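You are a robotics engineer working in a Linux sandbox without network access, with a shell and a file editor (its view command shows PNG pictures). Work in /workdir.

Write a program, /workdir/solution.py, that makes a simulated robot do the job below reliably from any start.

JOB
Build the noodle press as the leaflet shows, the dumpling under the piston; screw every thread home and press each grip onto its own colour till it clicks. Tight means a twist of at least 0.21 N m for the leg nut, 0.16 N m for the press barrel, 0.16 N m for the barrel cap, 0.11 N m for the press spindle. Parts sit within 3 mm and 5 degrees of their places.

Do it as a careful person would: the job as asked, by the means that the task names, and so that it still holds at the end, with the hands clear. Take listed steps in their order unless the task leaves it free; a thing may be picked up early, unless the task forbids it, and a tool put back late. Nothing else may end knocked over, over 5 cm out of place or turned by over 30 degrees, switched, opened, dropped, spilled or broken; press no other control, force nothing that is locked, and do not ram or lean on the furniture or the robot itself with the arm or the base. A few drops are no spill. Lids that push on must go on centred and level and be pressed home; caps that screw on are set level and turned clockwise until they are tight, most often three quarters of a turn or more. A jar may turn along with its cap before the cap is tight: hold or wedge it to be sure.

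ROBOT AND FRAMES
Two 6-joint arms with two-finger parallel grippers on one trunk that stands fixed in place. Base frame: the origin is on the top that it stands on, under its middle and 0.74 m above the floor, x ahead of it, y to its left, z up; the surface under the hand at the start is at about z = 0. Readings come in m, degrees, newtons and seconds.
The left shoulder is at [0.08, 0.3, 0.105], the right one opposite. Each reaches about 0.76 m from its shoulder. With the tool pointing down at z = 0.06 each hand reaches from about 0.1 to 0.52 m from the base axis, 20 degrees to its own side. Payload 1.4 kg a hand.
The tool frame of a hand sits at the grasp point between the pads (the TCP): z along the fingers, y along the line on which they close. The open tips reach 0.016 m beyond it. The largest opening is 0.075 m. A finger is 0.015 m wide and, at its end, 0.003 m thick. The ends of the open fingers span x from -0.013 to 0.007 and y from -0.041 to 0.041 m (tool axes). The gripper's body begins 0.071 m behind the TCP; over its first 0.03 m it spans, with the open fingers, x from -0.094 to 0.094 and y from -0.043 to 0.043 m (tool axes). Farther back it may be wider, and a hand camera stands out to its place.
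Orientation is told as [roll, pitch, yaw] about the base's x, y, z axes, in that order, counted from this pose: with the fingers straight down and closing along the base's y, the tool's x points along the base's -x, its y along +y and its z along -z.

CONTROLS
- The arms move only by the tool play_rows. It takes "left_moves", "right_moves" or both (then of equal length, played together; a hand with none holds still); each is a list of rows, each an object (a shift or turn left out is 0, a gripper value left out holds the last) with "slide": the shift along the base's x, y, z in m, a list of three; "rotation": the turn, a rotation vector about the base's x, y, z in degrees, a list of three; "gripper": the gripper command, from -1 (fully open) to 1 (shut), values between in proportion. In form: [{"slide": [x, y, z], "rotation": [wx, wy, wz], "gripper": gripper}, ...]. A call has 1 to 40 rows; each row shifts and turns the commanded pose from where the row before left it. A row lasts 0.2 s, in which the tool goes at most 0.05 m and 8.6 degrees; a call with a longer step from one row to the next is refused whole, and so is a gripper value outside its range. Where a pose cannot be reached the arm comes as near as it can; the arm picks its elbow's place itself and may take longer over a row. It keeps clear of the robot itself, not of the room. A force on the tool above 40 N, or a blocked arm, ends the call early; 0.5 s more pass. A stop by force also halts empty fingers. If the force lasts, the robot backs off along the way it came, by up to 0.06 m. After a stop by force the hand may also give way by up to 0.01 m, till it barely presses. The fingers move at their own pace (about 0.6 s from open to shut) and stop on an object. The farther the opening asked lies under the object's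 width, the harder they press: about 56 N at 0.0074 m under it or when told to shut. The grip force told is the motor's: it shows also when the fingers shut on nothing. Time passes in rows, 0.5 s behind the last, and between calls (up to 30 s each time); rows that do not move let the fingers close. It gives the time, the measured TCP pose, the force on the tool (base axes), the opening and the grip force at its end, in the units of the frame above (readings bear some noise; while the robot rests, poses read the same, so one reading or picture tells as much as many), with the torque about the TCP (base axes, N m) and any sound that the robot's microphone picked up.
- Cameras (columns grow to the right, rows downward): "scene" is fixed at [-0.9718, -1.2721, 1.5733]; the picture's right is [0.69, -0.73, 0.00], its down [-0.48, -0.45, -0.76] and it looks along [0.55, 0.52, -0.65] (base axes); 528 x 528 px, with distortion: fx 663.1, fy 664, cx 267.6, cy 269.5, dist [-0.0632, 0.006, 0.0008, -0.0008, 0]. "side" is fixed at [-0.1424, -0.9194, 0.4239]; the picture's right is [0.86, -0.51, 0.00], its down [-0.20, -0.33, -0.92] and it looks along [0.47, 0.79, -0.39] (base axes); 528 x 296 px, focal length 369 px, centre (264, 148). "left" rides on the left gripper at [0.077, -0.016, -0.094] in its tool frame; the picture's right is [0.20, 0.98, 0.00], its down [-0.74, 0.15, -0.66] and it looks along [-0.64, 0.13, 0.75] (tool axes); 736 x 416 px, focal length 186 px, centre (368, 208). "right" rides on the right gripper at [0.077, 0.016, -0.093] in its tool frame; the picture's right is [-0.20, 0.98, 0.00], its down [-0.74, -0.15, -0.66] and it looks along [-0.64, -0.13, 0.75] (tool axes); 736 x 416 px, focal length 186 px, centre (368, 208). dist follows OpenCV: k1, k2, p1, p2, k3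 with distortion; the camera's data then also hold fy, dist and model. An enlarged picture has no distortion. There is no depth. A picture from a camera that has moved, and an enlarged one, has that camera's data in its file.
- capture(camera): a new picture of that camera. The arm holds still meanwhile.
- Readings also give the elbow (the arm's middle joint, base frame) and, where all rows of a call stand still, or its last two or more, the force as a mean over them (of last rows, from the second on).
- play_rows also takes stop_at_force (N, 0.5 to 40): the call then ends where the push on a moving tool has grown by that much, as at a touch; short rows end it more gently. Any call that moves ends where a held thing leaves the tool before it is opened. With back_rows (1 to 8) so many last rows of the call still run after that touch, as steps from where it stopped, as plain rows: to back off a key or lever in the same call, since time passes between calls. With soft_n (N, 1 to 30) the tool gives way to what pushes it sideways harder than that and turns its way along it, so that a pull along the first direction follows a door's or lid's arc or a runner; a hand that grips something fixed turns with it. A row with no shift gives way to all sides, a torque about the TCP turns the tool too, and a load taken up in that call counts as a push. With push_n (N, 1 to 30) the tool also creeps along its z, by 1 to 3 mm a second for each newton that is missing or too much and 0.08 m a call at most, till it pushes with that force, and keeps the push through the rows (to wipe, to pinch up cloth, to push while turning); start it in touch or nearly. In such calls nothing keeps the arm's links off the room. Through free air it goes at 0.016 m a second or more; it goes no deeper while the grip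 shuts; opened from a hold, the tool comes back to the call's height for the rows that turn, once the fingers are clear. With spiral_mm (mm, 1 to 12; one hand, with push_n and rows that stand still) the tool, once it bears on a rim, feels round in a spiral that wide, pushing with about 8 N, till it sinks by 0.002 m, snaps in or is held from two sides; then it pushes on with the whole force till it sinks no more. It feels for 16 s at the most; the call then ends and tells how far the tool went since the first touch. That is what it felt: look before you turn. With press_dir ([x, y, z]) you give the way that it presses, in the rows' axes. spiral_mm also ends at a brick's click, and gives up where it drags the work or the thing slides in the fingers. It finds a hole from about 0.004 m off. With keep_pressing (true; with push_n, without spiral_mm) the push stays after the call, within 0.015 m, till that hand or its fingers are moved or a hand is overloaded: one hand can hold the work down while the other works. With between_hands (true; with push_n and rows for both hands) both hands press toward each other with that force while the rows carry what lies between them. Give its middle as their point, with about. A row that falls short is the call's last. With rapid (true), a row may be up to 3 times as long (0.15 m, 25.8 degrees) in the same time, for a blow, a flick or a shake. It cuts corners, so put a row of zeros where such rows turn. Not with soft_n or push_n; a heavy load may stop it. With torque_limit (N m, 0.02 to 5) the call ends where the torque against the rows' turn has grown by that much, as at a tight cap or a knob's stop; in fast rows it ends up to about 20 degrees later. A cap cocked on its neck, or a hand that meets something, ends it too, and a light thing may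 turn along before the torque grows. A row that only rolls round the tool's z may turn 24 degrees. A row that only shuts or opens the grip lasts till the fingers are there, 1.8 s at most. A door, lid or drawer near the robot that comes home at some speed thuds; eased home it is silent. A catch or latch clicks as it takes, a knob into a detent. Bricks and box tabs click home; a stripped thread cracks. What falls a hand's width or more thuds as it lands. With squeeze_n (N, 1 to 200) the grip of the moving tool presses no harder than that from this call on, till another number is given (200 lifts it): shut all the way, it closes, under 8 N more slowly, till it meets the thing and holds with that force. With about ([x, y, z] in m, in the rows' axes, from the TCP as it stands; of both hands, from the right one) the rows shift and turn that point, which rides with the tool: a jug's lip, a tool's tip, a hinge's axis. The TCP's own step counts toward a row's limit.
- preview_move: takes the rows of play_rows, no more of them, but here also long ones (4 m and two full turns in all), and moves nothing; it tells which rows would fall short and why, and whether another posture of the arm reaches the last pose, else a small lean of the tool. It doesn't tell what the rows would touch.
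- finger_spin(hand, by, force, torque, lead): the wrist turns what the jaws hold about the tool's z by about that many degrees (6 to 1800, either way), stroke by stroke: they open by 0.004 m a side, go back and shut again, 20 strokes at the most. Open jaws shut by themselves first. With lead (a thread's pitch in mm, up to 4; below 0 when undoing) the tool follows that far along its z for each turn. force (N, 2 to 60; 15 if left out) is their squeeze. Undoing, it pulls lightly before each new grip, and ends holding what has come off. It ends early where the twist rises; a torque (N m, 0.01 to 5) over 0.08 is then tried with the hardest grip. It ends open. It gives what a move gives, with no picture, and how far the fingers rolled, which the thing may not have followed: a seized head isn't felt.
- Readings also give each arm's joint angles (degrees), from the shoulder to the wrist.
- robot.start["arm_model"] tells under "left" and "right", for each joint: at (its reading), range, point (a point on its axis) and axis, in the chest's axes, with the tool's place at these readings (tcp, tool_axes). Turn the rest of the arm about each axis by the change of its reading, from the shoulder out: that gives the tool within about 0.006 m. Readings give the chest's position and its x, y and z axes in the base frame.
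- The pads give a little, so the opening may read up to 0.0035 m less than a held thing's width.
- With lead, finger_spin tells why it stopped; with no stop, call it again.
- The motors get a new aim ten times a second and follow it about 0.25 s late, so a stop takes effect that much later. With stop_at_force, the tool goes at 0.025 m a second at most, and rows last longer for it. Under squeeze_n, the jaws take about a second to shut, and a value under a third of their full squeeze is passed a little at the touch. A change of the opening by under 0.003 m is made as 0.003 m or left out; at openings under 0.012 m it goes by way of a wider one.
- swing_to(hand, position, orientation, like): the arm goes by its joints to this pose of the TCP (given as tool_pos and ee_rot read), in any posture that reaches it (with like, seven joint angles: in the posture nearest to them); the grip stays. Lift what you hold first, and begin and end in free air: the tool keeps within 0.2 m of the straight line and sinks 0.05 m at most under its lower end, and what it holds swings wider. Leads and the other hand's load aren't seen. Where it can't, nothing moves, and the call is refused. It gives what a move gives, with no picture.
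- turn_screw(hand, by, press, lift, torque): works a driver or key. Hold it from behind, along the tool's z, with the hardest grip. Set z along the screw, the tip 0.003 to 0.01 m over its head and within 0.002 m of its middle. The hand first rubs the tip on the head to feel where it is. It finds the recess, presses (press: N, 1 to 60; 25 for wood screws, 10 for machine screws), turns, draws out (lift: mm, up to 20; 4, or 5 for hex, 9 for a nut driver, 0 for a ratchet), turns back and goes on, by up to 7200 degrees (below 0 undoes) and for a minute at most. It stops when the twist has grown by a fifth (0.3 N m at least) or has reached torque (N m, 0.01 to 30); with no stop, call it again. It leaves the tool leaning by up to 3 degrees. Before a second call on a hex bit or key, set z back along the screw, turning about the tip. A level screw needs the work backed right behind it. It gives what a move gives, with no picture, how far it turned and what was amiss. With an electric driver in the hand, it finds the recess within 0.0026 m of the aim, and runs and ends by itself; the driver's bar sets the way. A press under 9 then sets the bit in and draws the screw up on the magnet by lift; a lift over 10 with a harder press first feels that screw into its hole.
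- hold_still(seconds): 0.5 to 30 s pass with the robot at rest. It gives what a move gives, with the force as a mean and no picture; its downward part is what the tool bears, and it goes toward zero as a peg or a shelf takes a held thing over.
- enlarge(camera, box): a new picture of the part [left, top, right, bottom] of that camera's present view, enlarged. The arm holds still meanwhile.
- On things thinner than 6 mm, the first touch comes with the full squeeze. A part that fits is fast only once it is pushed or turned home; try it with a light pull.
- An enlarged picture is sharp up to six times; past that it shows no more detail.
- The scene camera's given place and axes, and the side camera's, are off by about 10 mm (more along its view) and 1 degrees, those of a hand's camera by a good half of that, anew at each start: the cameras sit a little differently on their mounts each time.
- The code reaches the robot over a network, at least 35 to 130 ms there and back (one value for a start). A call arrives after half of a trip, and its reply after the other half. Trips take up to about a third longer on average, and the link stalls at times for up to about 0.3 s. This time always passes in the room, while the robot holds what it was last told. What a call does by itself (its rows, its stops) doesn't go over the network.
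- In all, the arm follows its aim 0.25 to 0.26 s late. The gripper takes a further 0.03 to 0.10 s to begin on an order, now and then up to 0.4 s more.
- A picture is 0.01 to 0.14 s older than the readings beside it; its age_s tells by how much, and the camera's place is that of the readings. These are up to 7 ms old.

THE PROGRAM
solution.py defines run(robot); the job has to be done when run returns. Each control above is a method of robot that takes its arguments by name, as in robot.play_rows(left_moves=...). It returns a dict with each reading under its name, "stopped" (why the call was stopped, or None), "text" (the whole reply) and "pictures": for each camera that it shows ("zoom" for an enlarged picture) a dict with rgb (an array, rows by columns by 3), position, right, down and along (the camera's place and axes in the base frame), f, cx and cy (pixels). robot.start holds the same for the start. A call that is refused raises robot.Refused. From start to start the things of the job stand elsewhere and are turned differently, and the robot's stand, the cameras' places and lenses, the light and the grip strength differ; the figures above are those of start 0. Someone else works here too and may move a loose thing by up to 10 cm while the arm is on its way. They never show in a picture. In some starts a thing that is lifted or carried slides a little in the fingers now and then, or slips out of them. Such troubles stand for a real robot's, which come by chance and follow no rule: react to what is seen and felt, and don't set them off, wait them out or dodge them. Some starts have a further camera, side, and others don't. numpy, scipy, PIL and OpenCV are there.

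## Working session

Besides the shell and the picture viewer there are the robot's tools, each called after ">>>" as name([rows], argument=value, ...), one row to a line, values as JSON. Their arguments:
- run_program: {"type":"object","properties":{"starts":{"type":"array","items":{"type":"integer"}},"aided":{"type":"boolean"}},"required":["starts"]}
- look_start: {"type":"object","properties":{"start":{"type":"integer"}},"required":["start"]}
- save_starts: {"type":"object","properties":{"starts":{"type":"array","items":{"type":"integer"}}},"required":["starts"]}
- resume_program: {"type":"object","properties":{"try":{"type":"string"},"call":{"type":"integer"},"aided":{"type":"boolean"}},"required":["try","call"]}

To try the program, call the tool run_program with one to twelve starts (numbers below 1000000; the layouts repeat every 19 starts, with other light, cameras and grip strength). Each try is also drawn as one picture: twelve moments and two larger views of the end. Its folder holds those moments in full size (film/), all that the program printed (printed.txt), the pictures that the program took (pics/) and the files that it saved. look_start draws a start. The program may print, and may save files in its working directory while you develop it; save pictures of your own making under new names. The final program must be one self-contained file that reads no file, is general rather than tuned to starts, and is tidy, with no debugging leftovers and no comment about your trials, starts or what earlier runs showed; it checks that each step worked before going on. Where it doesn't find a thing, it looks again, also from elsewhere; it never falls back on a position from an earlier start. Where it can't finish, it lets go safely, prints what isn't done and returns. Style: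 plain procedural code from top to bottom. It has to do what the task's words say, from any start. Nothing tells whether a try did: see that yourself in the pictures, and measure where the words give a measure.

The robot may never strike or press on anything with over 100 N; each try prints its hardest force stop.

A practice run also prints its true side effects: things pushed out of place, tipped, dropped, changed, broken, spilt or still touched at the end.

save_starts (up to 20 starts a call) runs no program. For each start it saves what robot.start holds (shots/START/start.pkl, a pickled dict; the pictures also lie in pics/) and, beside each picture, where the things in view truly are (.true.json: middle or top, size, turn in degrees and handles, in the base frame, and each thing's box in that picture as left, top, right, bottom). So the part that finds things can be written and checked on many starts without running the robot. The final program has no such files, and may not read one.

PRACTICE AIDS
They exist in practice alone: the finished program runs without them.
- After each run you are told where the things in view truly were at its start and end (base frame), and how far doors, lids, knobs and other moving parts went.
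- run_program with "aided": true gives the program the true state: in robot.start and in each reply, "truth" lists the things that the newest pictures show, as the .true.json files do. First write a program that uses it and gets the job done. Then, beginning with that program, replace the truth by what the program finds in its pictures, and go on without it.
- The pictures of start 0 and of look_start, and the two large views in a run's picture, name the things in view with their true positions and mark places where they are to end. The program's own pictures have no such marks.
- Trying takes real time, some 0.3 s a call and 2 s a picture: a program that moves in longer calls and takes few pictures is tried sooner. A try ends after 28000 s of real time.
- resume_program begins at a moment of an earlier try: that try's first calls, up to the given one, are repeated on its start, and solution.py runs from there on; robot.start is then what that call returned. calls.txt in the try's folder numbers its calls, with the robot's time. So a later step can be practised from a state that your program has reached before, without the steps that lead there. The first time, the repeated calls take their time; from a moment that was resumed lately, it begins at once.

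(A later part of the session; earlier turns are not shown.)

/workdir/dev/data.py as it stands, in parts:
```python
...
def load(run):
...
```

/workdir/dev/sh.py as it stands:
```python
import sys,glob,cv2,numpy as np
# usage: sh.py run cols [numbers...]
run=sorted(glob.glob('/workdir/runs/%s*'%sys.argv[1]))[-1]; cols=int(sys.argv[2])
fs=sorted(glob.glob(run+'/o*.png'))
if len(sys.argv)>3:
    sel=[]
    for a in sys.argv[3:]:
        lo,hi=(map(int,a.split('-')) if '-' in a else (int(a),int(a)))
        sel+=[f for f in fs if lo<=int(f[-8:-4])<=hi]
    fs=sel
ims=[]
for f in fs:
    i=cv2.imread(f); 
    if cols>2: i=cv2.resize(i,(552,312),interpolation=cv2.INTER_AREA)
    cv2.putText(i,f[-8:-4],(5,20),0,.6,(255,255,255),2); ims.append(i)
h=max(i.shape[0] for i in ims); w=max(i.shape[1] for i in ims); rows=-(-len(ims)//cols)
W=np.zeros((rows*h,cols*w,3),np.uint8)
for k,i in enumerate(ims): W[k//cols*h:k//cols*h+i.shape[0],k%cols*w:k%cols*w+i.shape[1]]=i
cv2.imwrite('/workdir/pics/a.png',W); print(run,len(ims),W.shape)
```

```bash
cd /workdir; cat > dev/lg.py <<'E'
import pickle,numpy as np,sys,glob
run,a,b=sys.argv[1],int(sys.argv[2]),int(sys.argv[3])
L=pickle.load(open(glob.glob(f'/workdir/runs/{run}*/log.pkl')[0],'rb')); last={}
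for n,c,k,d in L:
    side='left' if 'left_moves' in k else 'right'
    if c=='play_rows' and a<=n<=b:
        rows=k[side+'_moves']; p=np.array(d[side+'_tool_pos'])*1000
        print(n,side[0],len(rows),'cmd',np.round(np.sum([r.get('slide',[0,0,0]) for r in rows],axis=0)*1000,1),'rot',np.round(np.sum([r.get('rotation',[0,0,0]) for r in rows],axis=0),1),'got',np.round(p-last.get(side,p),1),'F',d[side+'_wrist_force'],'gap',d[side+'_finger_gap'],d['stopped'] or '',{x:y for x,y in k.items() if 'moves' not in x and y},np.round(d[side+'_joint angles']).astype(int) if len(sys.argv)>4 else '')
    elif a<=n<=b: print(n,c)
    for s in('left','right'):
        if s+'_tool_pos' in d: last[s]=np.array(d[s+'_tool_pos'])*1000
E
python dev/lg.py 046 729 744 j;  python dev/sh.py 046 3 731 732 736 742 778 779
```

```text
729 r 14 cmd [210.6 241.3 -75.6] rot [ 50.3  18.6 -84.5] got [207.  241.8 -76. ] F [-0.6, -1.4, 0.5] gap 0.0559  {} [49 32  0 70 30 92 -9]
730 r 4 cmd [ 27.4  12.9 -79.8] rot [  4.7  10.1 -12.5] got [ 26.9  13.3 -79.4] F [-1.1, -1.9, 0.6] gap 0.0559  {} [47 44  0 66 26 92  6]
731 capture
732 enlarge
733 r 1 cmd [-1.1 -4.5 -1.2] rot [ 0.1 -0.5  0.4] got [-0.2 -3.9 -5.8] F [4.0, 5.0, 0.1] gap 0.0559  {} [47 44  0 68 25 92  7]
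734 r 1 cmd [-0.9 -0.6  4.6] rot [ 0.1 -0.8  1. ] got [-0.2 -0.7  5.2] F [4.5, 3.6, -0.2] gap 0.0559  {} [47 42  0 70 24 92  6]
735 r 4 cmd [ 15.   15.7 -22.5] rot [-0.3  0.   0.5] got [ 14.4  15.4 -17.7] F [-4.0, -4.9, -0.7] gap 0.0559  {} [47 48  0 64 23 92  6]
736 enlarge
737 r 3 cmd [ 6.6  7.  -9.6] rot [-0.5  0.6 -0.2] got [ 9.4 10.  -5.9] F [-2.5, -1.4, 1.0] gap 0.0559  {} [47 52  0 59 24 92  6]
738 r 1 cmd [-3.  -2.8 -3.8] rot [-0.9  1.2 -0.2] got [-1.7 -2.3 -3.6] F [-4.3, -5.5, 0.3] gap 0.0559  {} [47 53  0 57 26 92  6]
739 r 1 cmd [-1.1 -0.6 -0.2] rot [ 0.2  0.1 -0.2] got [-1.3 -1.4 -1.7] F [1.5, 1.6, -0.1] gap 0.0559  {} [47 53  0 58 26 92  6]
740 r 1 cmd [0.1 0.8 1.5] rot [ 0.6 -0.2 -0.1] got [-1.5 -2.  -3.5] F [3.4, 3.9, 0.8] gap 0.0559  {} [46 53  0 58 26 92  6]
741 r 1 cmd [0 0 0] rot [0 0 0] got [-0.4 -0.4 -2.9] F [2.1, 1.0, -0.7] gap 0.0371  {'squeeze_n': 3.5} [46 53  0 59 26 92  6]
742 enlarge
743 r 4 cmd [ 0.1 -0.2 25. ] rot [0. 0. 0.] got [ 0.5  1.  24.7] F [0.3, -1.0, -3.4] gap 0.0369  {} [47 52  0 56 29 92  6]
744 enlarge
/workdir/runs/046_start0 6 (624, 1656, 3)
```

View /workdir/pics/a.png

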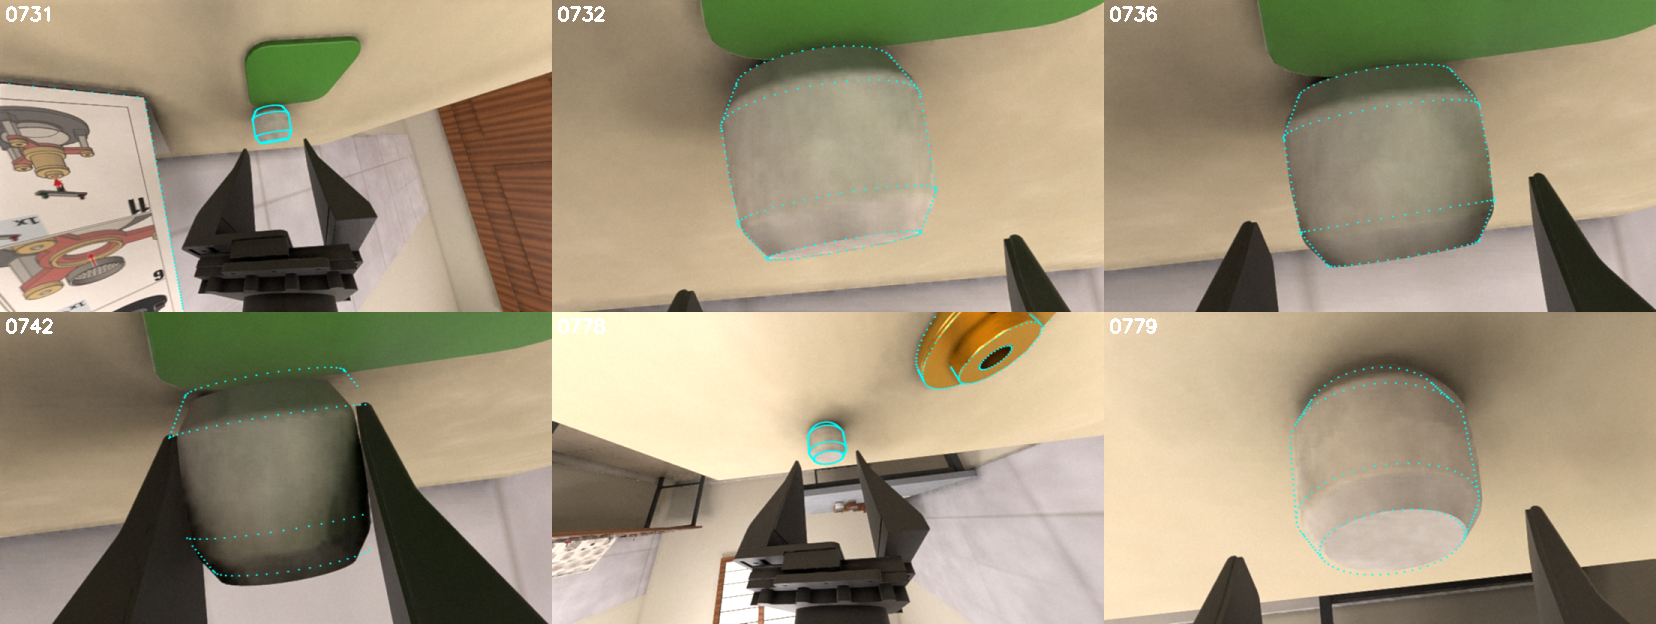

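```bash
cd /workdir; wc -l src/*.py dev/*.py; cat solution.py
```

```text
   154 src/p1_arm.py
   220 src/p2_shapes.py
   164 src/p3_belief.py
   224 src/p4_sight.py
   253 src/p5_motion.py
   390 src/p6_finding.py
   262 src/p7_handling.py
    83 src/p8_fitting.py
   136 src/p9_screwing.py
   142 src/pa_job.py
    57 dev/ba.py
    46 dev/ba2.py
     5 dev/build.py
    18 dev/cal0.py
    29 dev/carve.py
    19 dev/data.py
    36 dev/dbg.py
    40 dev/dims.py
  2028 dev/eng.py
    26 dev/guardfit.py
    82 dev/harness.py
    45 dev/kerr.py
     5 dev/kerr2.py
    33 dev/kerr3.py
    80 dev/kin.py
    24 dev/kin0.py
    18 dev/lag.py
     6 dev/layouts.py
    11 dev/lg.py
     4 dev/look1.py
    16 dev/look2.py
    22 dev/look3.py
    46 dev/models0.py
    53 dev/mv0.py
    32 dev/replay.py
    19 dev/sh.py
   109 dev/steps.py
    15 dev/t1.py
     5 dev/t2.py
    30 dev/t3.py
    19 dev/t4.py
     7 dev/t5.py
    16 dev/t6.py
    35 dev/t7.py
     9 dev/t8.py
    24 dev/t9.py
    29 dev/traced.py
    73 dev/vis0.py
  5199 total
import sys; sys.path.insert(0,'/workdir/dev')
from traced import *
def work(robot):
    restore('040',600); die=where('die')
    restore('040',636,robot); H['show']=1; del parts['nut 3']
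    believe('die',die,spread(2,.2,.1,1))
    do('die','barrel','dumpling','piston','cap')
run=guard(work)
```

```bash
cd /workdir; cat src/p1_arm.py src/p2_shapes.py src/p3_belief.py
```

```text
"""Builds the noodle press of the leaflet with two arms and their hand cameras.

One Kalman filter holds the arms' calibration and the pose of every part. It is fed by
fitting the parts' edges in the hand cameras' pictures. Lengths are in m, angles in radians.
"""

import re

import cv2
import numpy as np
from scipy.spatial import ConvexHull
from scipy.spatial.transform import Rotation

DEG = np.pi / 180
MM = 0.001
UP = np.array([0.0, 0.0, 1.0])
SIDES = ("left", "right")
OTHER = {"left": "right", "right": "left"}
chance = np.random.default_rng(1)


# ---------------------------------------------------------------- poses

def turn(vector):
    return Rotation.from_rotvec(vector).as_matrix()


def turn_vector(axes):
    return Rotation.from_matrix(axes).as_rotvec()


def pose(position=(0, 0, 0), axes=np.eye(3)):
    position = np.asarray(position, float)
    frame = np.zeros(np.broadcast_shapes(position.shape[:-1], axes.shape[:-2]) + (4, 4))
    frame[..., :3, :3], frame[..., :3, 3], frame[..., 3, 3] = axes, position, 1
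    return frame


def spin(axis, angle):
    """The turn about the x, y or z axis (0, 1, 2) as a pose."""
    frame = np.zeros(np.shape(angle) + (4, 4)) + np.eye(4)
    a, b = (axis + 1) % 3, (axis + 2) % 3
    frame[..., a, a] = frame[..., b, b] = np.cos(angle)
    frame[..., b, a], frame[..., a, b] = np.sin(angle), -np.sin(angle)
    return frame


def raised(height):
    return pose(np.multiply.outer(height, UP))


def inverse(frame):
    axes = np.swapaxes(frame[..., :3, :3], -1, -2)
    return pose(-(axes @ frame[..., :3, 3:])[..., 0], axes)


def apply(frame, points):
    points = np.asarray(points, float)
    shift = frame[..., None, :3, 3] if points.ndim > 1 else frame[..., :3, 3]
    return points @ np.swapaxes(frame[..., :3, :3], -1, -2) + shift


def nudge(twist):
    return pose(twist[..., :3], turn(twist[..., 3:]))


def twist_of(frame):
    return np.concatenate([frame[..., :3, 3], turn_vector(frame[..., :3, :3])], axis=-1)


def adjoint(frame):
    """Carries a small motion given in the frame's own axes over to its parent's."""
    result = np.zeros((6, 6))
    result[:3, :3] = result[3:, 3:] = frame[:3, :3]
    result[:3, 3:] = np.cross(frame[:3, 3], frame[:3, :3].T).T
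    return result


def between(first, last, shares):
    """Poses on the straight way from one pose to another."""
    return first @ nudge(np.multiply.outer(shares, twist_of(inverse(first) @ last)))


def length(vectors):
    return np.linalg.norm(vectors, axis=-1)


def lean(frame):
    return np.arccos(np.clip(frame[..., 2, 2], -1, 1))


def heading(frame):
    return np.arctan2(frame[..., 1, 0], frame[..., 0, 0])


# ---------------------------------------------------------------- the arms as they are drawn

ROOT = {"left": np.array([0.06, 0.3, 0.105]), "right": np.array([0.06, -0.3, 0.105])}
LINKS = np.array([[0, 0, 0], [0.02, 0, 0], [0, 0, 0.264], [0.245, 0, 0.06], [0, 0, -0.074], [0, 0, 0]])
LINK_MASS = np.array([0, 1.4, 0.95, 0.4, 0.35, 0.6])
LINK_MIDDLE = np.array([[0, 0, 0], [0, 0, 0.132], [0.13, 0, 0.05], [0, 0, -0.06], [0, 0, -0.01], [0, 0, -0.07]])
JOINT_AXIS = (2, 1, 1, 1, 0, 2)
JOINT_LOW = np.array([-170, -86, -86, -176, -86, -116]) * DEG
JOINT_HIGH = np.array([170, 116, 83, -3, 86, 116]) * DEG
DOWNWARD = spin(1, np.pi)
WRIST_TO_TOOL = pose([-0.044, 0, -0.1663]) @ DOWNWARD
WIDEST = 0.075


def chain(joints):
    """The six links' frames and the tool's, seen from the arm's root."""
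    frames = [np.eye(4)]
    for index in range(6):
        frames.append(frames[-1] @ pose(LINKS[index]) @ spin(JOINT_AXIS[index], joints[..., index]))
    return np.stack(frames[1:] + [frames[-1] @ WRIST_TO_TOOL], axis=-3)


def solve_chain(tool):
    """The joint angles for tool poses seen from the arm's root; NaN where they are too far."""
    wrist = tool @ inverse(WRIST_TO_TOOL)
    swing = np.arctan2(wrist[..., 1, 3], wrist[..., 0, 3])
    local = spin(2, -swing) @ wrist
    pitch = np.arctan2(local[..., 0, 2], local[..., 2, 2])
    tilt = -np.arcsin(np.clip(local[..., 1, 2], -1, 1))
    roll = np.arctan2(local[..., 1, 0], local[..., 1, 1])
    out = local[..., 0, 3] - LINKS[1, 0] - LINKS[4, 2] * np.sin(pitch)
    up = local[..., 2, 3] - LINKS[4, 2] * np.cos(pitch)
    upper, fore, span = LINKS[2, 2], length(LINKS[3]), np.hypot(out, up)
    span = np.where((span > 0.08) & (span < upper + fore - 0.004), span, np.nan)
    shoulder = np.arctan2(out, up) - np.arccos((upper**2 + span**2 - fore**2) / (2 * upper * span))
    elbow = np.arccos((span**2 - upper**2 - fore**2) / (2 * upper * fore)) - np.arctan2(LINKS[3, 0], LINKS[3, 2])
    return np.stack([swing, shoulder, elbow, pitch - shoulder - elbow, tilt, roll], axis=-1)


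def joint_room(joints):
    """How far the nearest joint is from its stop; below zero for what can't be reached."""
    return np.nan_to_num(np.minimum(joints - JOINT_LOW, JOINT_HIGH - joints).min(axis=-1), nan=-9.0)


def gravity_torques(joints):
    frames = chain(joints)[..., :6, :, :]
    middles = (frames[..., :3, :3] @ LINK_MIDDLE[..., None])[..., 0] + frames[..., :3, 3]
    torques = []
    for index, axis in enumerate(JOINT_AXIS):
        lever = LINK_MASS[index:] @ (middles[..., index:, :] - frames[..., index, None, :3, 3])
        torques.append((np.cross(lever, -9.81 * UP) * frames[..., index, :3, axis]).sum(axis=-1))
    return np.stack(torques, axis=-1)


def camera_mount(side):
    mirror = 1 if side == "left" else -1
    right, along = np.array([0.2028 * mirror, 0.9792, 0]), np.array([-0.6428, 0.1332 * mirror, 0.7544])
    axes = Rotation.from_matrix(np.c_[right, np.cross(along, right), along]).as_matrix()
    return pose([0.0775, -0.016 * mirror, -0.093], axes)


# ---------------------------------------------------------------- shapes, drawn in mm

def edge(points):
    """Samples along a line of points: rows of a place and the step to the next one."""
    points = np.asarray(points, float) * MM
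    return np.c_[(points[1:] + points[:-1]) / 2, np.diff(points, axis=0)]


def line(first, last):
    return edge(np.linspace(first, last, 2 + int(3 * length(np.subtract(last, first)) ** 0.5)))


def arc(radius, height, at=(0, 0), span=(0, 360)):
    count = 2 + int(5 * (radius * (span[1] - span[0]) * DEG) ** 0.5)
    angles = np.linspace(*span, count) * DEG
    radius = radius / np.cos((angles[1] - angles[0]) / 2)
    return edge(np.c_[at[0] + radius * np.cos(angles), at[1] + radius * np.sin(angles), np.full(count, height)])


def oblong(half_x, half_y, height, at=(0, 0)):
    return [(at[0] + a * half_x, at[1] + b * half_y, height) for a, b in ((1, 1), (-1, 1), (-1, -1), (1, -1))]


def ring_of(corners):
    return [line(a, b) for a, b in zip(corners, corners[1:] + corners[:1])]


def turned(profile, rims=(), walls=(), at=(0, 0)):
    """A round piece from its (radius, height) profile; its rims and the walls above some show as edges."""
    skins = [np.array([*at, *a, *b]) * MM for a, b in zip(profile, profile[1:])]
    angles = np.arange(0, 360, 22.5) * DEG
    hull = [(at[0] + r * np.cos(a), at[1] + r * np.sin(a), z) for r, z in profile for a in angles]
    return {"skins": skins, "walls": [skins[index] for index in walls], "hulls": [np.array(hull) * MM],
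            "edges": [arc(*profile[index], at) for index in rims]}


def solid(corners):
    return {"solids": [np.array(corners) * MM], "hulls": [np.array(corners) * MM]}


def block(half_x, half_y, bottom, top, at=(0, 0), shown=""):
    low, high = oblong(half_x, half_y, bottom, at), oblong(half_x, half_y, top, at)
    edges = {"top": ring_of(high), "bottom": ring_of(low), "sides": [line(a, b) for a, b in zip(low, high)]}
    return solid(low + high) | {"edges": [one for word in shown.split() for one in edges[word]]}


def three_times(*pieces):
    """The pieces, drawn along x, once for each leg of the press."""
    copies = []
    for frame in spin(2, LEG_ANGLES):
        for piece in pieces:
            copy = {key: [apply(frame, one) for one in piece.get(key, [])] for key in ("solids", "hulls")}
            copy["edges"] = [np.c_[apply(frame, one[:, :3]), apply(frame, one[:, 3:])] for one in piece.get("edges", [])]
            copy["skins"] = [np.r_[frame[:2, :2] @ one[:2], one[2:]] for one in piece.get("skins", [])]
            copies.append(copy)
    return copies


def faces_of(corners):
    return np.unique(ConvexHull(corners).equations.round(6), axis=0)


def shape(colour, repeats, *pieces):
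    """A part of that colour which looks the same so many times in a turn about its z; 0 if it is round."""
    model = {key: [one for piece in pieces for one in piece.get(key, [])]
             for key in ("edges", "walls", "skins", "solids", "hulls")}
    corners = np.unique(np.vstack(model["hulls"]).round(5), axis=0)
    middle = (corners.min(axis=0) + corners.max(axis=0)) / 2
    return model | {"colour": colour, "repeats": repeats, "corners": corners, "middle": middle,
                    "radius": length(corners - middle).max(), "girth": length(corners[:, :2]).max(),
                    "skins": np.reshape(model["skins"], (-1, 6)), "solids": [faces_of(one) for one in model["solids"]]}


def grip_shape(colour):
    return shape(colour, 0, turned([(4, 20), (4, 0), (10.2, 0), (10.2, 26), (8.3, 28), (0, 28)], (1, 2, 3, 4), (2,)))


LEG_ANGLES = np.array([90, 210, 330]) * DEG
RACK_SLOTS = (79, 29, -21, -81)
PIN_X = {"red": -42, "green": 42}
SHAPES = {
    "base": shape(
        "dark", 3,
        turned([(100, 0), (100, 12), (98.5, 14), (47, 14), (46, 17.5), (42.5, 17.5), (42, 14), (0, 14)], (0, 2, 5)),
        *three_times(block(11.4, 11.4, 14, 36, (80, 0), "top sides"), {"edges": ring_of(oblong(7.3, 7.3, 36, (80, 0)))})),
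    "dish": shape("pale", 0, turned([(0, 0), (38, 0), (55.7, 28), (36, 2), (0, 2)], (1, 2), (1,))),
    "leg": shape(
        "pale", 4, block(7, 7, 0, 70.4, shown="top sides"), turned([(4, 70.4), (4, 95), (3, 96), (0, 96)], (2,), (0,))),
    "plate": shape(
        "red", 3,
        turned([(20.7, 0), (39, 0), (39, 10), (31.3, 10), (31.3, 17), (27.6, 17), (27.6, 10), (20.7, 10), (20.7, 0)], (4, 5)),
        *three_times(
            block(23.5, 13, 0, 10, (56.5, 0)), turned([(13, 0), (13, 10), (5, 10), (5, 0), (13, 0)], (2,), at=(80, 0)),
            {"edges": [one for z in (0, 10) for one in (
                arc(13, z, (80, 0), (-90, 90)), arc(39, z, span=(23, 97)),
                line((38, 13, z), (80, 13, z)), line((38, -13, z), (80, -13, z)))]})),
    "nut": shape("brass", 0, turned([(4.2, 0), (9, 0), (9, 4), (13.8, 4), (13.8, 13.7), (4.2, 14), (4.2, 0)], (3, 4, 5), (3,))),
    "die": shape("pale", 0, turned([(0, 0), (27, 0), (27, 15), (24.5, 15), (24.5, 3), (0, 3)], (1, 2, 3), (1,))),
    "barrel": shape("brass", 0, turned(
        [(31.5, 0), (35.6, 0), (35.6, 17.1), (27.5, 19.1), (27.5, 78), (24.7, 78), (24.7, 15), (31.5, 15), (31.5, 0)],
        (1, 2, 3, 4, 5), (1, 3))),
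    "dumpling": shape(
        "pale", 0, turned([(0, 0), (16.4, 0), (21, 8), (21, 28), (16.4, 36), (0, 36)], (1, 2, 3, 4), (1, 2, 3))),
    "piston": shape(
        "pale", 0, turned([(0, 0), (24, 0), (24, 10), (8, 10), (8, 29), (7, 30), (0, 30)], (1, 2, 5), (1, 3))),
    "cap": shape("brass", 0, turned(
        [(28, 0), (31, 0), (31, 13), (15.6, 13), (15.6, 27), (6.2, 27), (6.2, 10), (28, 10), (28, 0)], (1, 2, 4, 5), (1, 3))),
    "spindle": shape(
        "pale", 1, block(52, 8, 54, 60.5, shown="top bottom"), turned([(0, 0), (6, 0), (6, 54)], (), (1,)),
        *[turned([(7.2, 60.5), (7.2, 62), (3.7, 62), (3.7, 79), (0, 79)], (1, 3), (2,), (x, 0)) for x in PIN_X.values()]),
    "red grip": grip_shape("red"),
    "green grip": grip_shape("green"),
    "rack": shape(
        "brown", 2, block(30, 105, 0, 6, shown="top"), *[block(15.5, 15.5, 6, 28, (0, y), "top") for y in RACK_SLOTS]),
    "leaflet": shape(
        "pale", 1, solid([(x, y, z) for y in (-213, 213) for x, z in ((0, 0), (157, 266), (190, 0))]),
        {"edges": ring_of([(0, -213, 3), (0, 213, 3), (157, 213, 266), (157, -213, 266)])}),
    "pole": shape("dark", 0, turned([(47, 0), (47, 90), (22, 110), (22, 380), (80, 420), (80, 600)])),
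    "mount": shape("dark", 2, block(39, 103, 0, 10)),
}
FINGER = faces_of(np.array(
    [(x, y, z) for x, z, thick in ((7.5, 16, 3), (-7, 16, 3), (-62, -40, 18), (-62, -60, 24), (7.5, -60, 24))
     for y in (0, thick)]) * MM)


def finger_balls():
    """Balls (x, y, z, radius) that fill the finger on the tool's +y side when the hand is shut."""
    balls = []
    for z, radius in ((14, 2), (9, 2.3), (3, 3), (-5, 4), (-15, 5.5), (-28, 8), (-44, 11)):
        back = z - 21 + 1.3 * radius
        balls += [(x, radius, z, radius) for x in np.linspace(7 - radius, back, 3 + int((7 - back) / (3 * radius)))]
    return np.array(balls + [(x, 12, -58, 13) for x in (-4, -30, -56, -82)]) * MM


FINGER_BALLS = finger_balls()
PALM_BALLS = np.array([(x, y, -75, 16) for x in (-82, -57, -32, -7) for y in (-29, 0, 29)]
                      + [(-44, 0, z, 36) for z in (-105, -135, -165)] + [(-78, 0, -98, 20)]) * MM
CAMERA_BALLS = np.array([(10, 0, -118, 16), (45, 0, -115, 16), (85, -16, -108, 20), (85, 16, -108, 20)]) * MM
ARM_BALLS = {
    0: np.array([(0, 0, -60, 55), (10, 0, 0, 55)]) * MM,
    1: np.array([(0, 0, z, 42) for z in (70, 120, 170, 220, 264)]) * MM,
    2: np.array([(20, 0, 50, 42)] + [(x, 0, 60, 36) for x in (70, 115, 160, 205, 245)]) * MM,
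    3: np.array([(0, 0, -40, 42), (20, 0, -74, 42), (-20, 0, -74, 42)]) * MM,
}


def hand_balls(gap):
    finger = FINGER_BALLS + [0, gap / 2, 0, 0]
    return np.vstack([finger, finger * [1, -1, 1, 1], PALM_BALLS, CAMERA_BALLS])


def moved_balls(frames, balls):
    centres = apply(frames, balls[:, :3])
    return np.concatenate([centres, np.broadcast_to(balls[:, 3:], centres.shape[:-1] + (1,))], axis=-1)


def distance_to(model, points):
    """From points in a part's frame to its surface."""
    nearest = np.full(len(points), 9.0)
    for faces in model["solids"]:
        nearest = np.minimum(nearest, (points @ faces[:, :3].T + faces[:, 3]).max(axis=1))
    for x, y, r0, z0, r1, z1 in model["skins"]:
        r, z = np.hypot(points[:, 0] - x, points[:, 1] - y) - r0, points[:, 2] - z0
        share = np.clip((r * (r1 - r0) + z * (z1 - z0)) / ((r1 - r0) ** 2 + (z1 - z0) ** 2), 0, 1)
        nearest = np.minimum(nearest, np.hypot(r - share * (r1 - r0), z - share * (z1 - z0)))
    return nearest


def behind_solid(faces, eye, rays, ends, swell=-0.2 * MM):
    slopes = rays @ faces[:, :3].T + 1e-12
    crossings = (swell - faces[:, 3] - faces[:, :3] @ eye) / slopes
    entry = np.where(slopes < 0, crossings, 0).max(axis=1)
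    return entry < np.minimum(np.where(slopes > 0, crossings, 9).min(axis=1), ends)


def behind_part(model, eye, points):
    """Which points a part hides from the eye, all in the part's frame."""
    rays = points - eye
    ends = 1 - 1.2 * MM / length(rays)
    hidden = np.zeros(len(points), bool)
    for faces in model["solids"]:
        hidden |= behind_solid(faces, eye, rays, ends)
    with np.errstate(all="ignore"):
        for x, y, r0, z0, r1, z1 in model["skins"]:
            start = eye - [x, y, 0]
            if z0 == z1:
                share = (z0 - start[2]) / rays[:, 2]
                r = length(start[:2] + share[:, None] * rays[:, :2])
                hidden |= (share > 0) & (share < ends) & (r >= min(r0, r1)) & (r < max(r0, r1) - 0.2 * MM)
                continue
            slope = (r1 - r0) / (z1 - z0)
            r = r0 - 0.2 * MM + slope * (start[2] - z0)
            a = rays[:, 0] ** 2 + rays[:, 1] ** 2 - (slope * rays[:, 2]) ** 2
            b = rays[:, :2] @ start[:2] - r * slope * rays[:, 2]
            root = np.sqrt(b * b - a * (start[:2] @ start[:2] - r * r))
            for share in ((-b - root) / a, (-b + root) / a):
                z = start[2] + share * rays[:, 2]
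                hidden |= (share > 0) & (share < ends) & (z > min(z0, z1)) & (z < max(z0, z1))
    return hidden


def behind_balls(balls, eye, points):
    rays, offsets = points - eye, balls[:, :3] - eye
    along = rays @ offsets.T / length(rays)[:, None]
    across = length(offsets) ** 2 - along**2
    return ((along > 0) & (along < length(rays)[:, None]) & (across < balls[:, 3] ** 2)).any(axis=1)


def outline(model, eye):
    """The edge samples of a part as seen from the eye, and the number of the edge that each lies on."""
    edges = list(model["edges"])
    for x, y, r0, z0, r1, z1 in model["walls"]:
        cosine = (r0 + (r1 - r0) / (z1 - z0) * (eye[2] - z0)) / np.hypot(eye[0] - x, eye[1] - y)
        if abs(cosine) < 0.999:
            for angle in np.arctan2(eye[1] - y, eye[0] - x) + np.arccos(cosine) * np.array([-1, 1]):
                ends = [np.array([x + r * np.cos(angle), y + r * np.sin(angle), z]) / MM for r, z in ((r0, z0), (r1, z1))]
                edges.append(line(*ends))
    return np.vstack(edges), np.repeat(np.arange(len(edges)), [len(one) for one in edges])


# ---------------------------------------------------------------- what is believed

SLOTS = 36
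DRIFT = np.array([0.45 * MM] * 3 + [0.1 * DEG] * 3)
FIXED = np.full(6, 1e-6)
belief = {"value": {}, "parent": {}, "slot": {}, "cover": np.zeros((6 * SLOTS, 6 * SLOTS))}
parts = {}
arms = {side: {} for side in SIDES}


def spread(sideways, upward, tilt, yaw):
    """Standard deviations of a pose along and about its own axes, given in mm and degrees."""
    return np.array([sideways * MM, sideways * MM, upward * MM, tilt * DEG, tilt * DEG, yaw * DEG])


def slot(name):
    first = 6 * belief["slot"].setdefault(name, len(belief["slot"]))
    return slice(first, first + 6)


def believe(name, value, deviations, parent=None):
    """Sets a pose, or six numbers, afresh."""
    belief["value"][name], belief["parent"][name] = value, parent
    cover, own = belief["cover"], slot(name)
    cover[own, :] = cover[:, own] = 0
    cover[own, own] = np.diag(np.square(deviations))


def doubt(name, deviations, axes=np.eye(3)):
    """Allows for a part having moved by about so much along and about axes given in its own frame."""
    turning = adjoint(pose(axes=axes))
    belief["cover"][slot(name), slot(name)] += turning @ np.diag(np.square(deviations)) @ turning.T


def doubt_arm(side):
    """Forgets an arm's calibration, but for its joints' offsets as a first guess."""
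    unknown = {
        "root": (pose(ROOT[side]), spread(8, 6, 0.6, 1)),
        "offsets": (belief["value"].get(side + " offsets", np.zeros(6)) * [0, 0, 0, 1, 1, 0], np.array([1, 1, 1.5, 3, 3, 3]) * DEG),
        "sag": (np.array([0, 0.05, 0.05, 0.4, 0.4, 0]) * DEG, np.array([0, 0.06, 0.08, 0.3, 0.3, 0.3]) * DEG),
        "play": (np.zeros(6), np.array([0.05, 0.1, 0.1, 0.1, 0.1, 0.1]) * DEG),
        "drift": (np.eye(4), DRIFT),
        "camera": (camera_mount(side), spread(4, 4, 0.5, 0.5)),
    }
    for key, (value, deviations) in unknown.items():
        believe(f"{side} {key}", value, deviations, side if key == "camera" else None)


def note_joints(side, joints):
    """The part of the arm's error that no model explains is renewed as the arm moves."""
    arm, own = arms[side], slot(side + " drift")
    step = joints - arm.get("joints", joints)
    kept = np.exp(-length(step) / 0.7)
    belief["value"][side + " drift"] = nudge(kept * twist_of(belief["value"][side + " drift"]))
    belief["cover"][own, :] *= kept
    belief["cover"][:, own] *= kept
    doubt(side + " drift", DRIFT * np.sqrt(1 - kept**2))
    arm["joints"], arm["slack"] = joints, np.clip(arm.get("slack", 0) + step / (0.15 * DEG), -1, 1)


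def error_terms(side, joints):
    torques = gravity_torques(joints)
    loaded = np.where([0, 1, 1, 1, 1, 0], np.tanh(torques / 0.05), arms[side]["slack"])
    return {"offsets": np.ones(6), "sag": torques, "play": loaded}


def joint_errors(side, joints):
    return sum(belief["value"][f"{side} {key}"] * term for key, term in error_terms(side, joints).items())


def true_chain(side, joints):
    """Where the links and the tool truly are when the joints read so."""
    frames = belief["value"][side + " root"] @ chain(joints + joint_errors(side, joints))
    frames[..., 6, :, :] = frames[..., 6, :, :] @ belief["value"][side + " drift"]
    return frames


def joints_for(side, tool):
    """The joint readings at which the tool is truly at these poses."""
    value = belief["value"]
    joints = solve_chain(inverse(value[side + " root"]) @ tool @ inverse(value[side + " drift"]))
    outward = joints[..., :1] * np.sign(ROOT[side][1])
    return np.where(outward < 140 * DEG, joints - joint_errors(side, joints - joint_errors(side, joints)), np.nan)


def where(name):
    """The pose of a part, a camera or (by its side) a tool in the world, whose z is 0 on the table."""
    if name is None:
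        return np.eye(4)
    if name in SIDES:
        return true_chain(name, arms[name]["joints"])[6]
    return where(belief["parent"][name]) @ belief["value"][name]


def sensitivity(name):
    """How that pose moves in the world with each number of the belief."""
    result = np.zeros((6, 6 * SLOTS))
    if name in SIDES:
        joints = arms[name]["joints"]
        frames = true_chain(name, joints)
        axes = np.array([adjoint(frame)[:, 3 + axis] for frame, axis in zip(frames, JOINT_AXIS)]).T
        for key, term in error_terms(name, joints).items():
            result[:, slot(f"{name} {key}")] = axes * term
        result[:, slot(name + " root")] = adjoint(belief["value"][name + " root"])
        result[:, slot(name + " drift")] = adjoint(frames[6])
    elif name is not None:
        result = sensitivity(belief["parent"][name])
        result[:, slot(name)] = adjoint(where(name))
    return result


def relative_sensitivity(name, reference):
    return adjoint(inverse(where(name))) @ (sensitivity(name) - sensitivity(reference))


def deviations_of(name, reference=None):
    rows = relative_sensitivity(name, reference)
    return np.sqrt(np.abs(np.diag(rows @ belief["cover"] @ rows.T)))


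def absorb(rows, root, found, left_over):
    """Takes in that a pose, whose spread was root @ root.T, is at root @ found with a spread left over."""
    gain = np.linalg.solve(root, rows @ belief["cover"]).T
    belief["cover"] -= gain @ (np.eye(len(found)) - left_over) @ gain.T
    change = gain @ found
    for name, value in belief["value"].items():
        belief["value"][name] = value + change[slot(name)] if value.ndim == 1 else value @ nudge(change[slot(name)])


def constrain(name, reference, wanted, deviations):
    """Takes in that a part is at about this pose in the frame of the reference."""
    rows = relative_sensitivity(name, reference)
    root = np.linalg.cholesky(rows @ belief["cover"] @ rows.T + np.diag(np.square(deviations)))
    miss = twist_of(inverse(where(name)) @ where(reference) @ wanted)
    absorb(rows, root, np.linalg.solve(root, miss), np.zeros((6, 6)))


def attach(name, parent):
    """From now on the part moves with this parent."""
    change = np.eye(6 * SLOTS)
    change[slot(name)] = relative_sensitivity(name, parent)
    belief["value"][name], belief["parent"][name] = inverse(where(parent)) @ where(name), parent
    belief["cover"] = change @ belief["cover"] @ change.T


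def kind_of(name):
    return name.rstrip(" 123")


def add_part(name, frame, deviations, parent=None):
    parts[name] = SHAPES[kind_of(name)]
    believe(name, frame, deviations, parent)


def middle_of(name):
    return apply(where(name), parts[name]["middle"])


def arm_balls(side, joints, gap, links=(0, 1, 2, 3)):
    frames = true_chain(side, joints)
    balls = [moved_balls(frames[..., 6, :, :], hand_balls(gap))]
    return np.concatenate(balls + [moved_balls(frames[..., link, :, :], ARM_BALLS[link]) for link in links], axis=-2)
```

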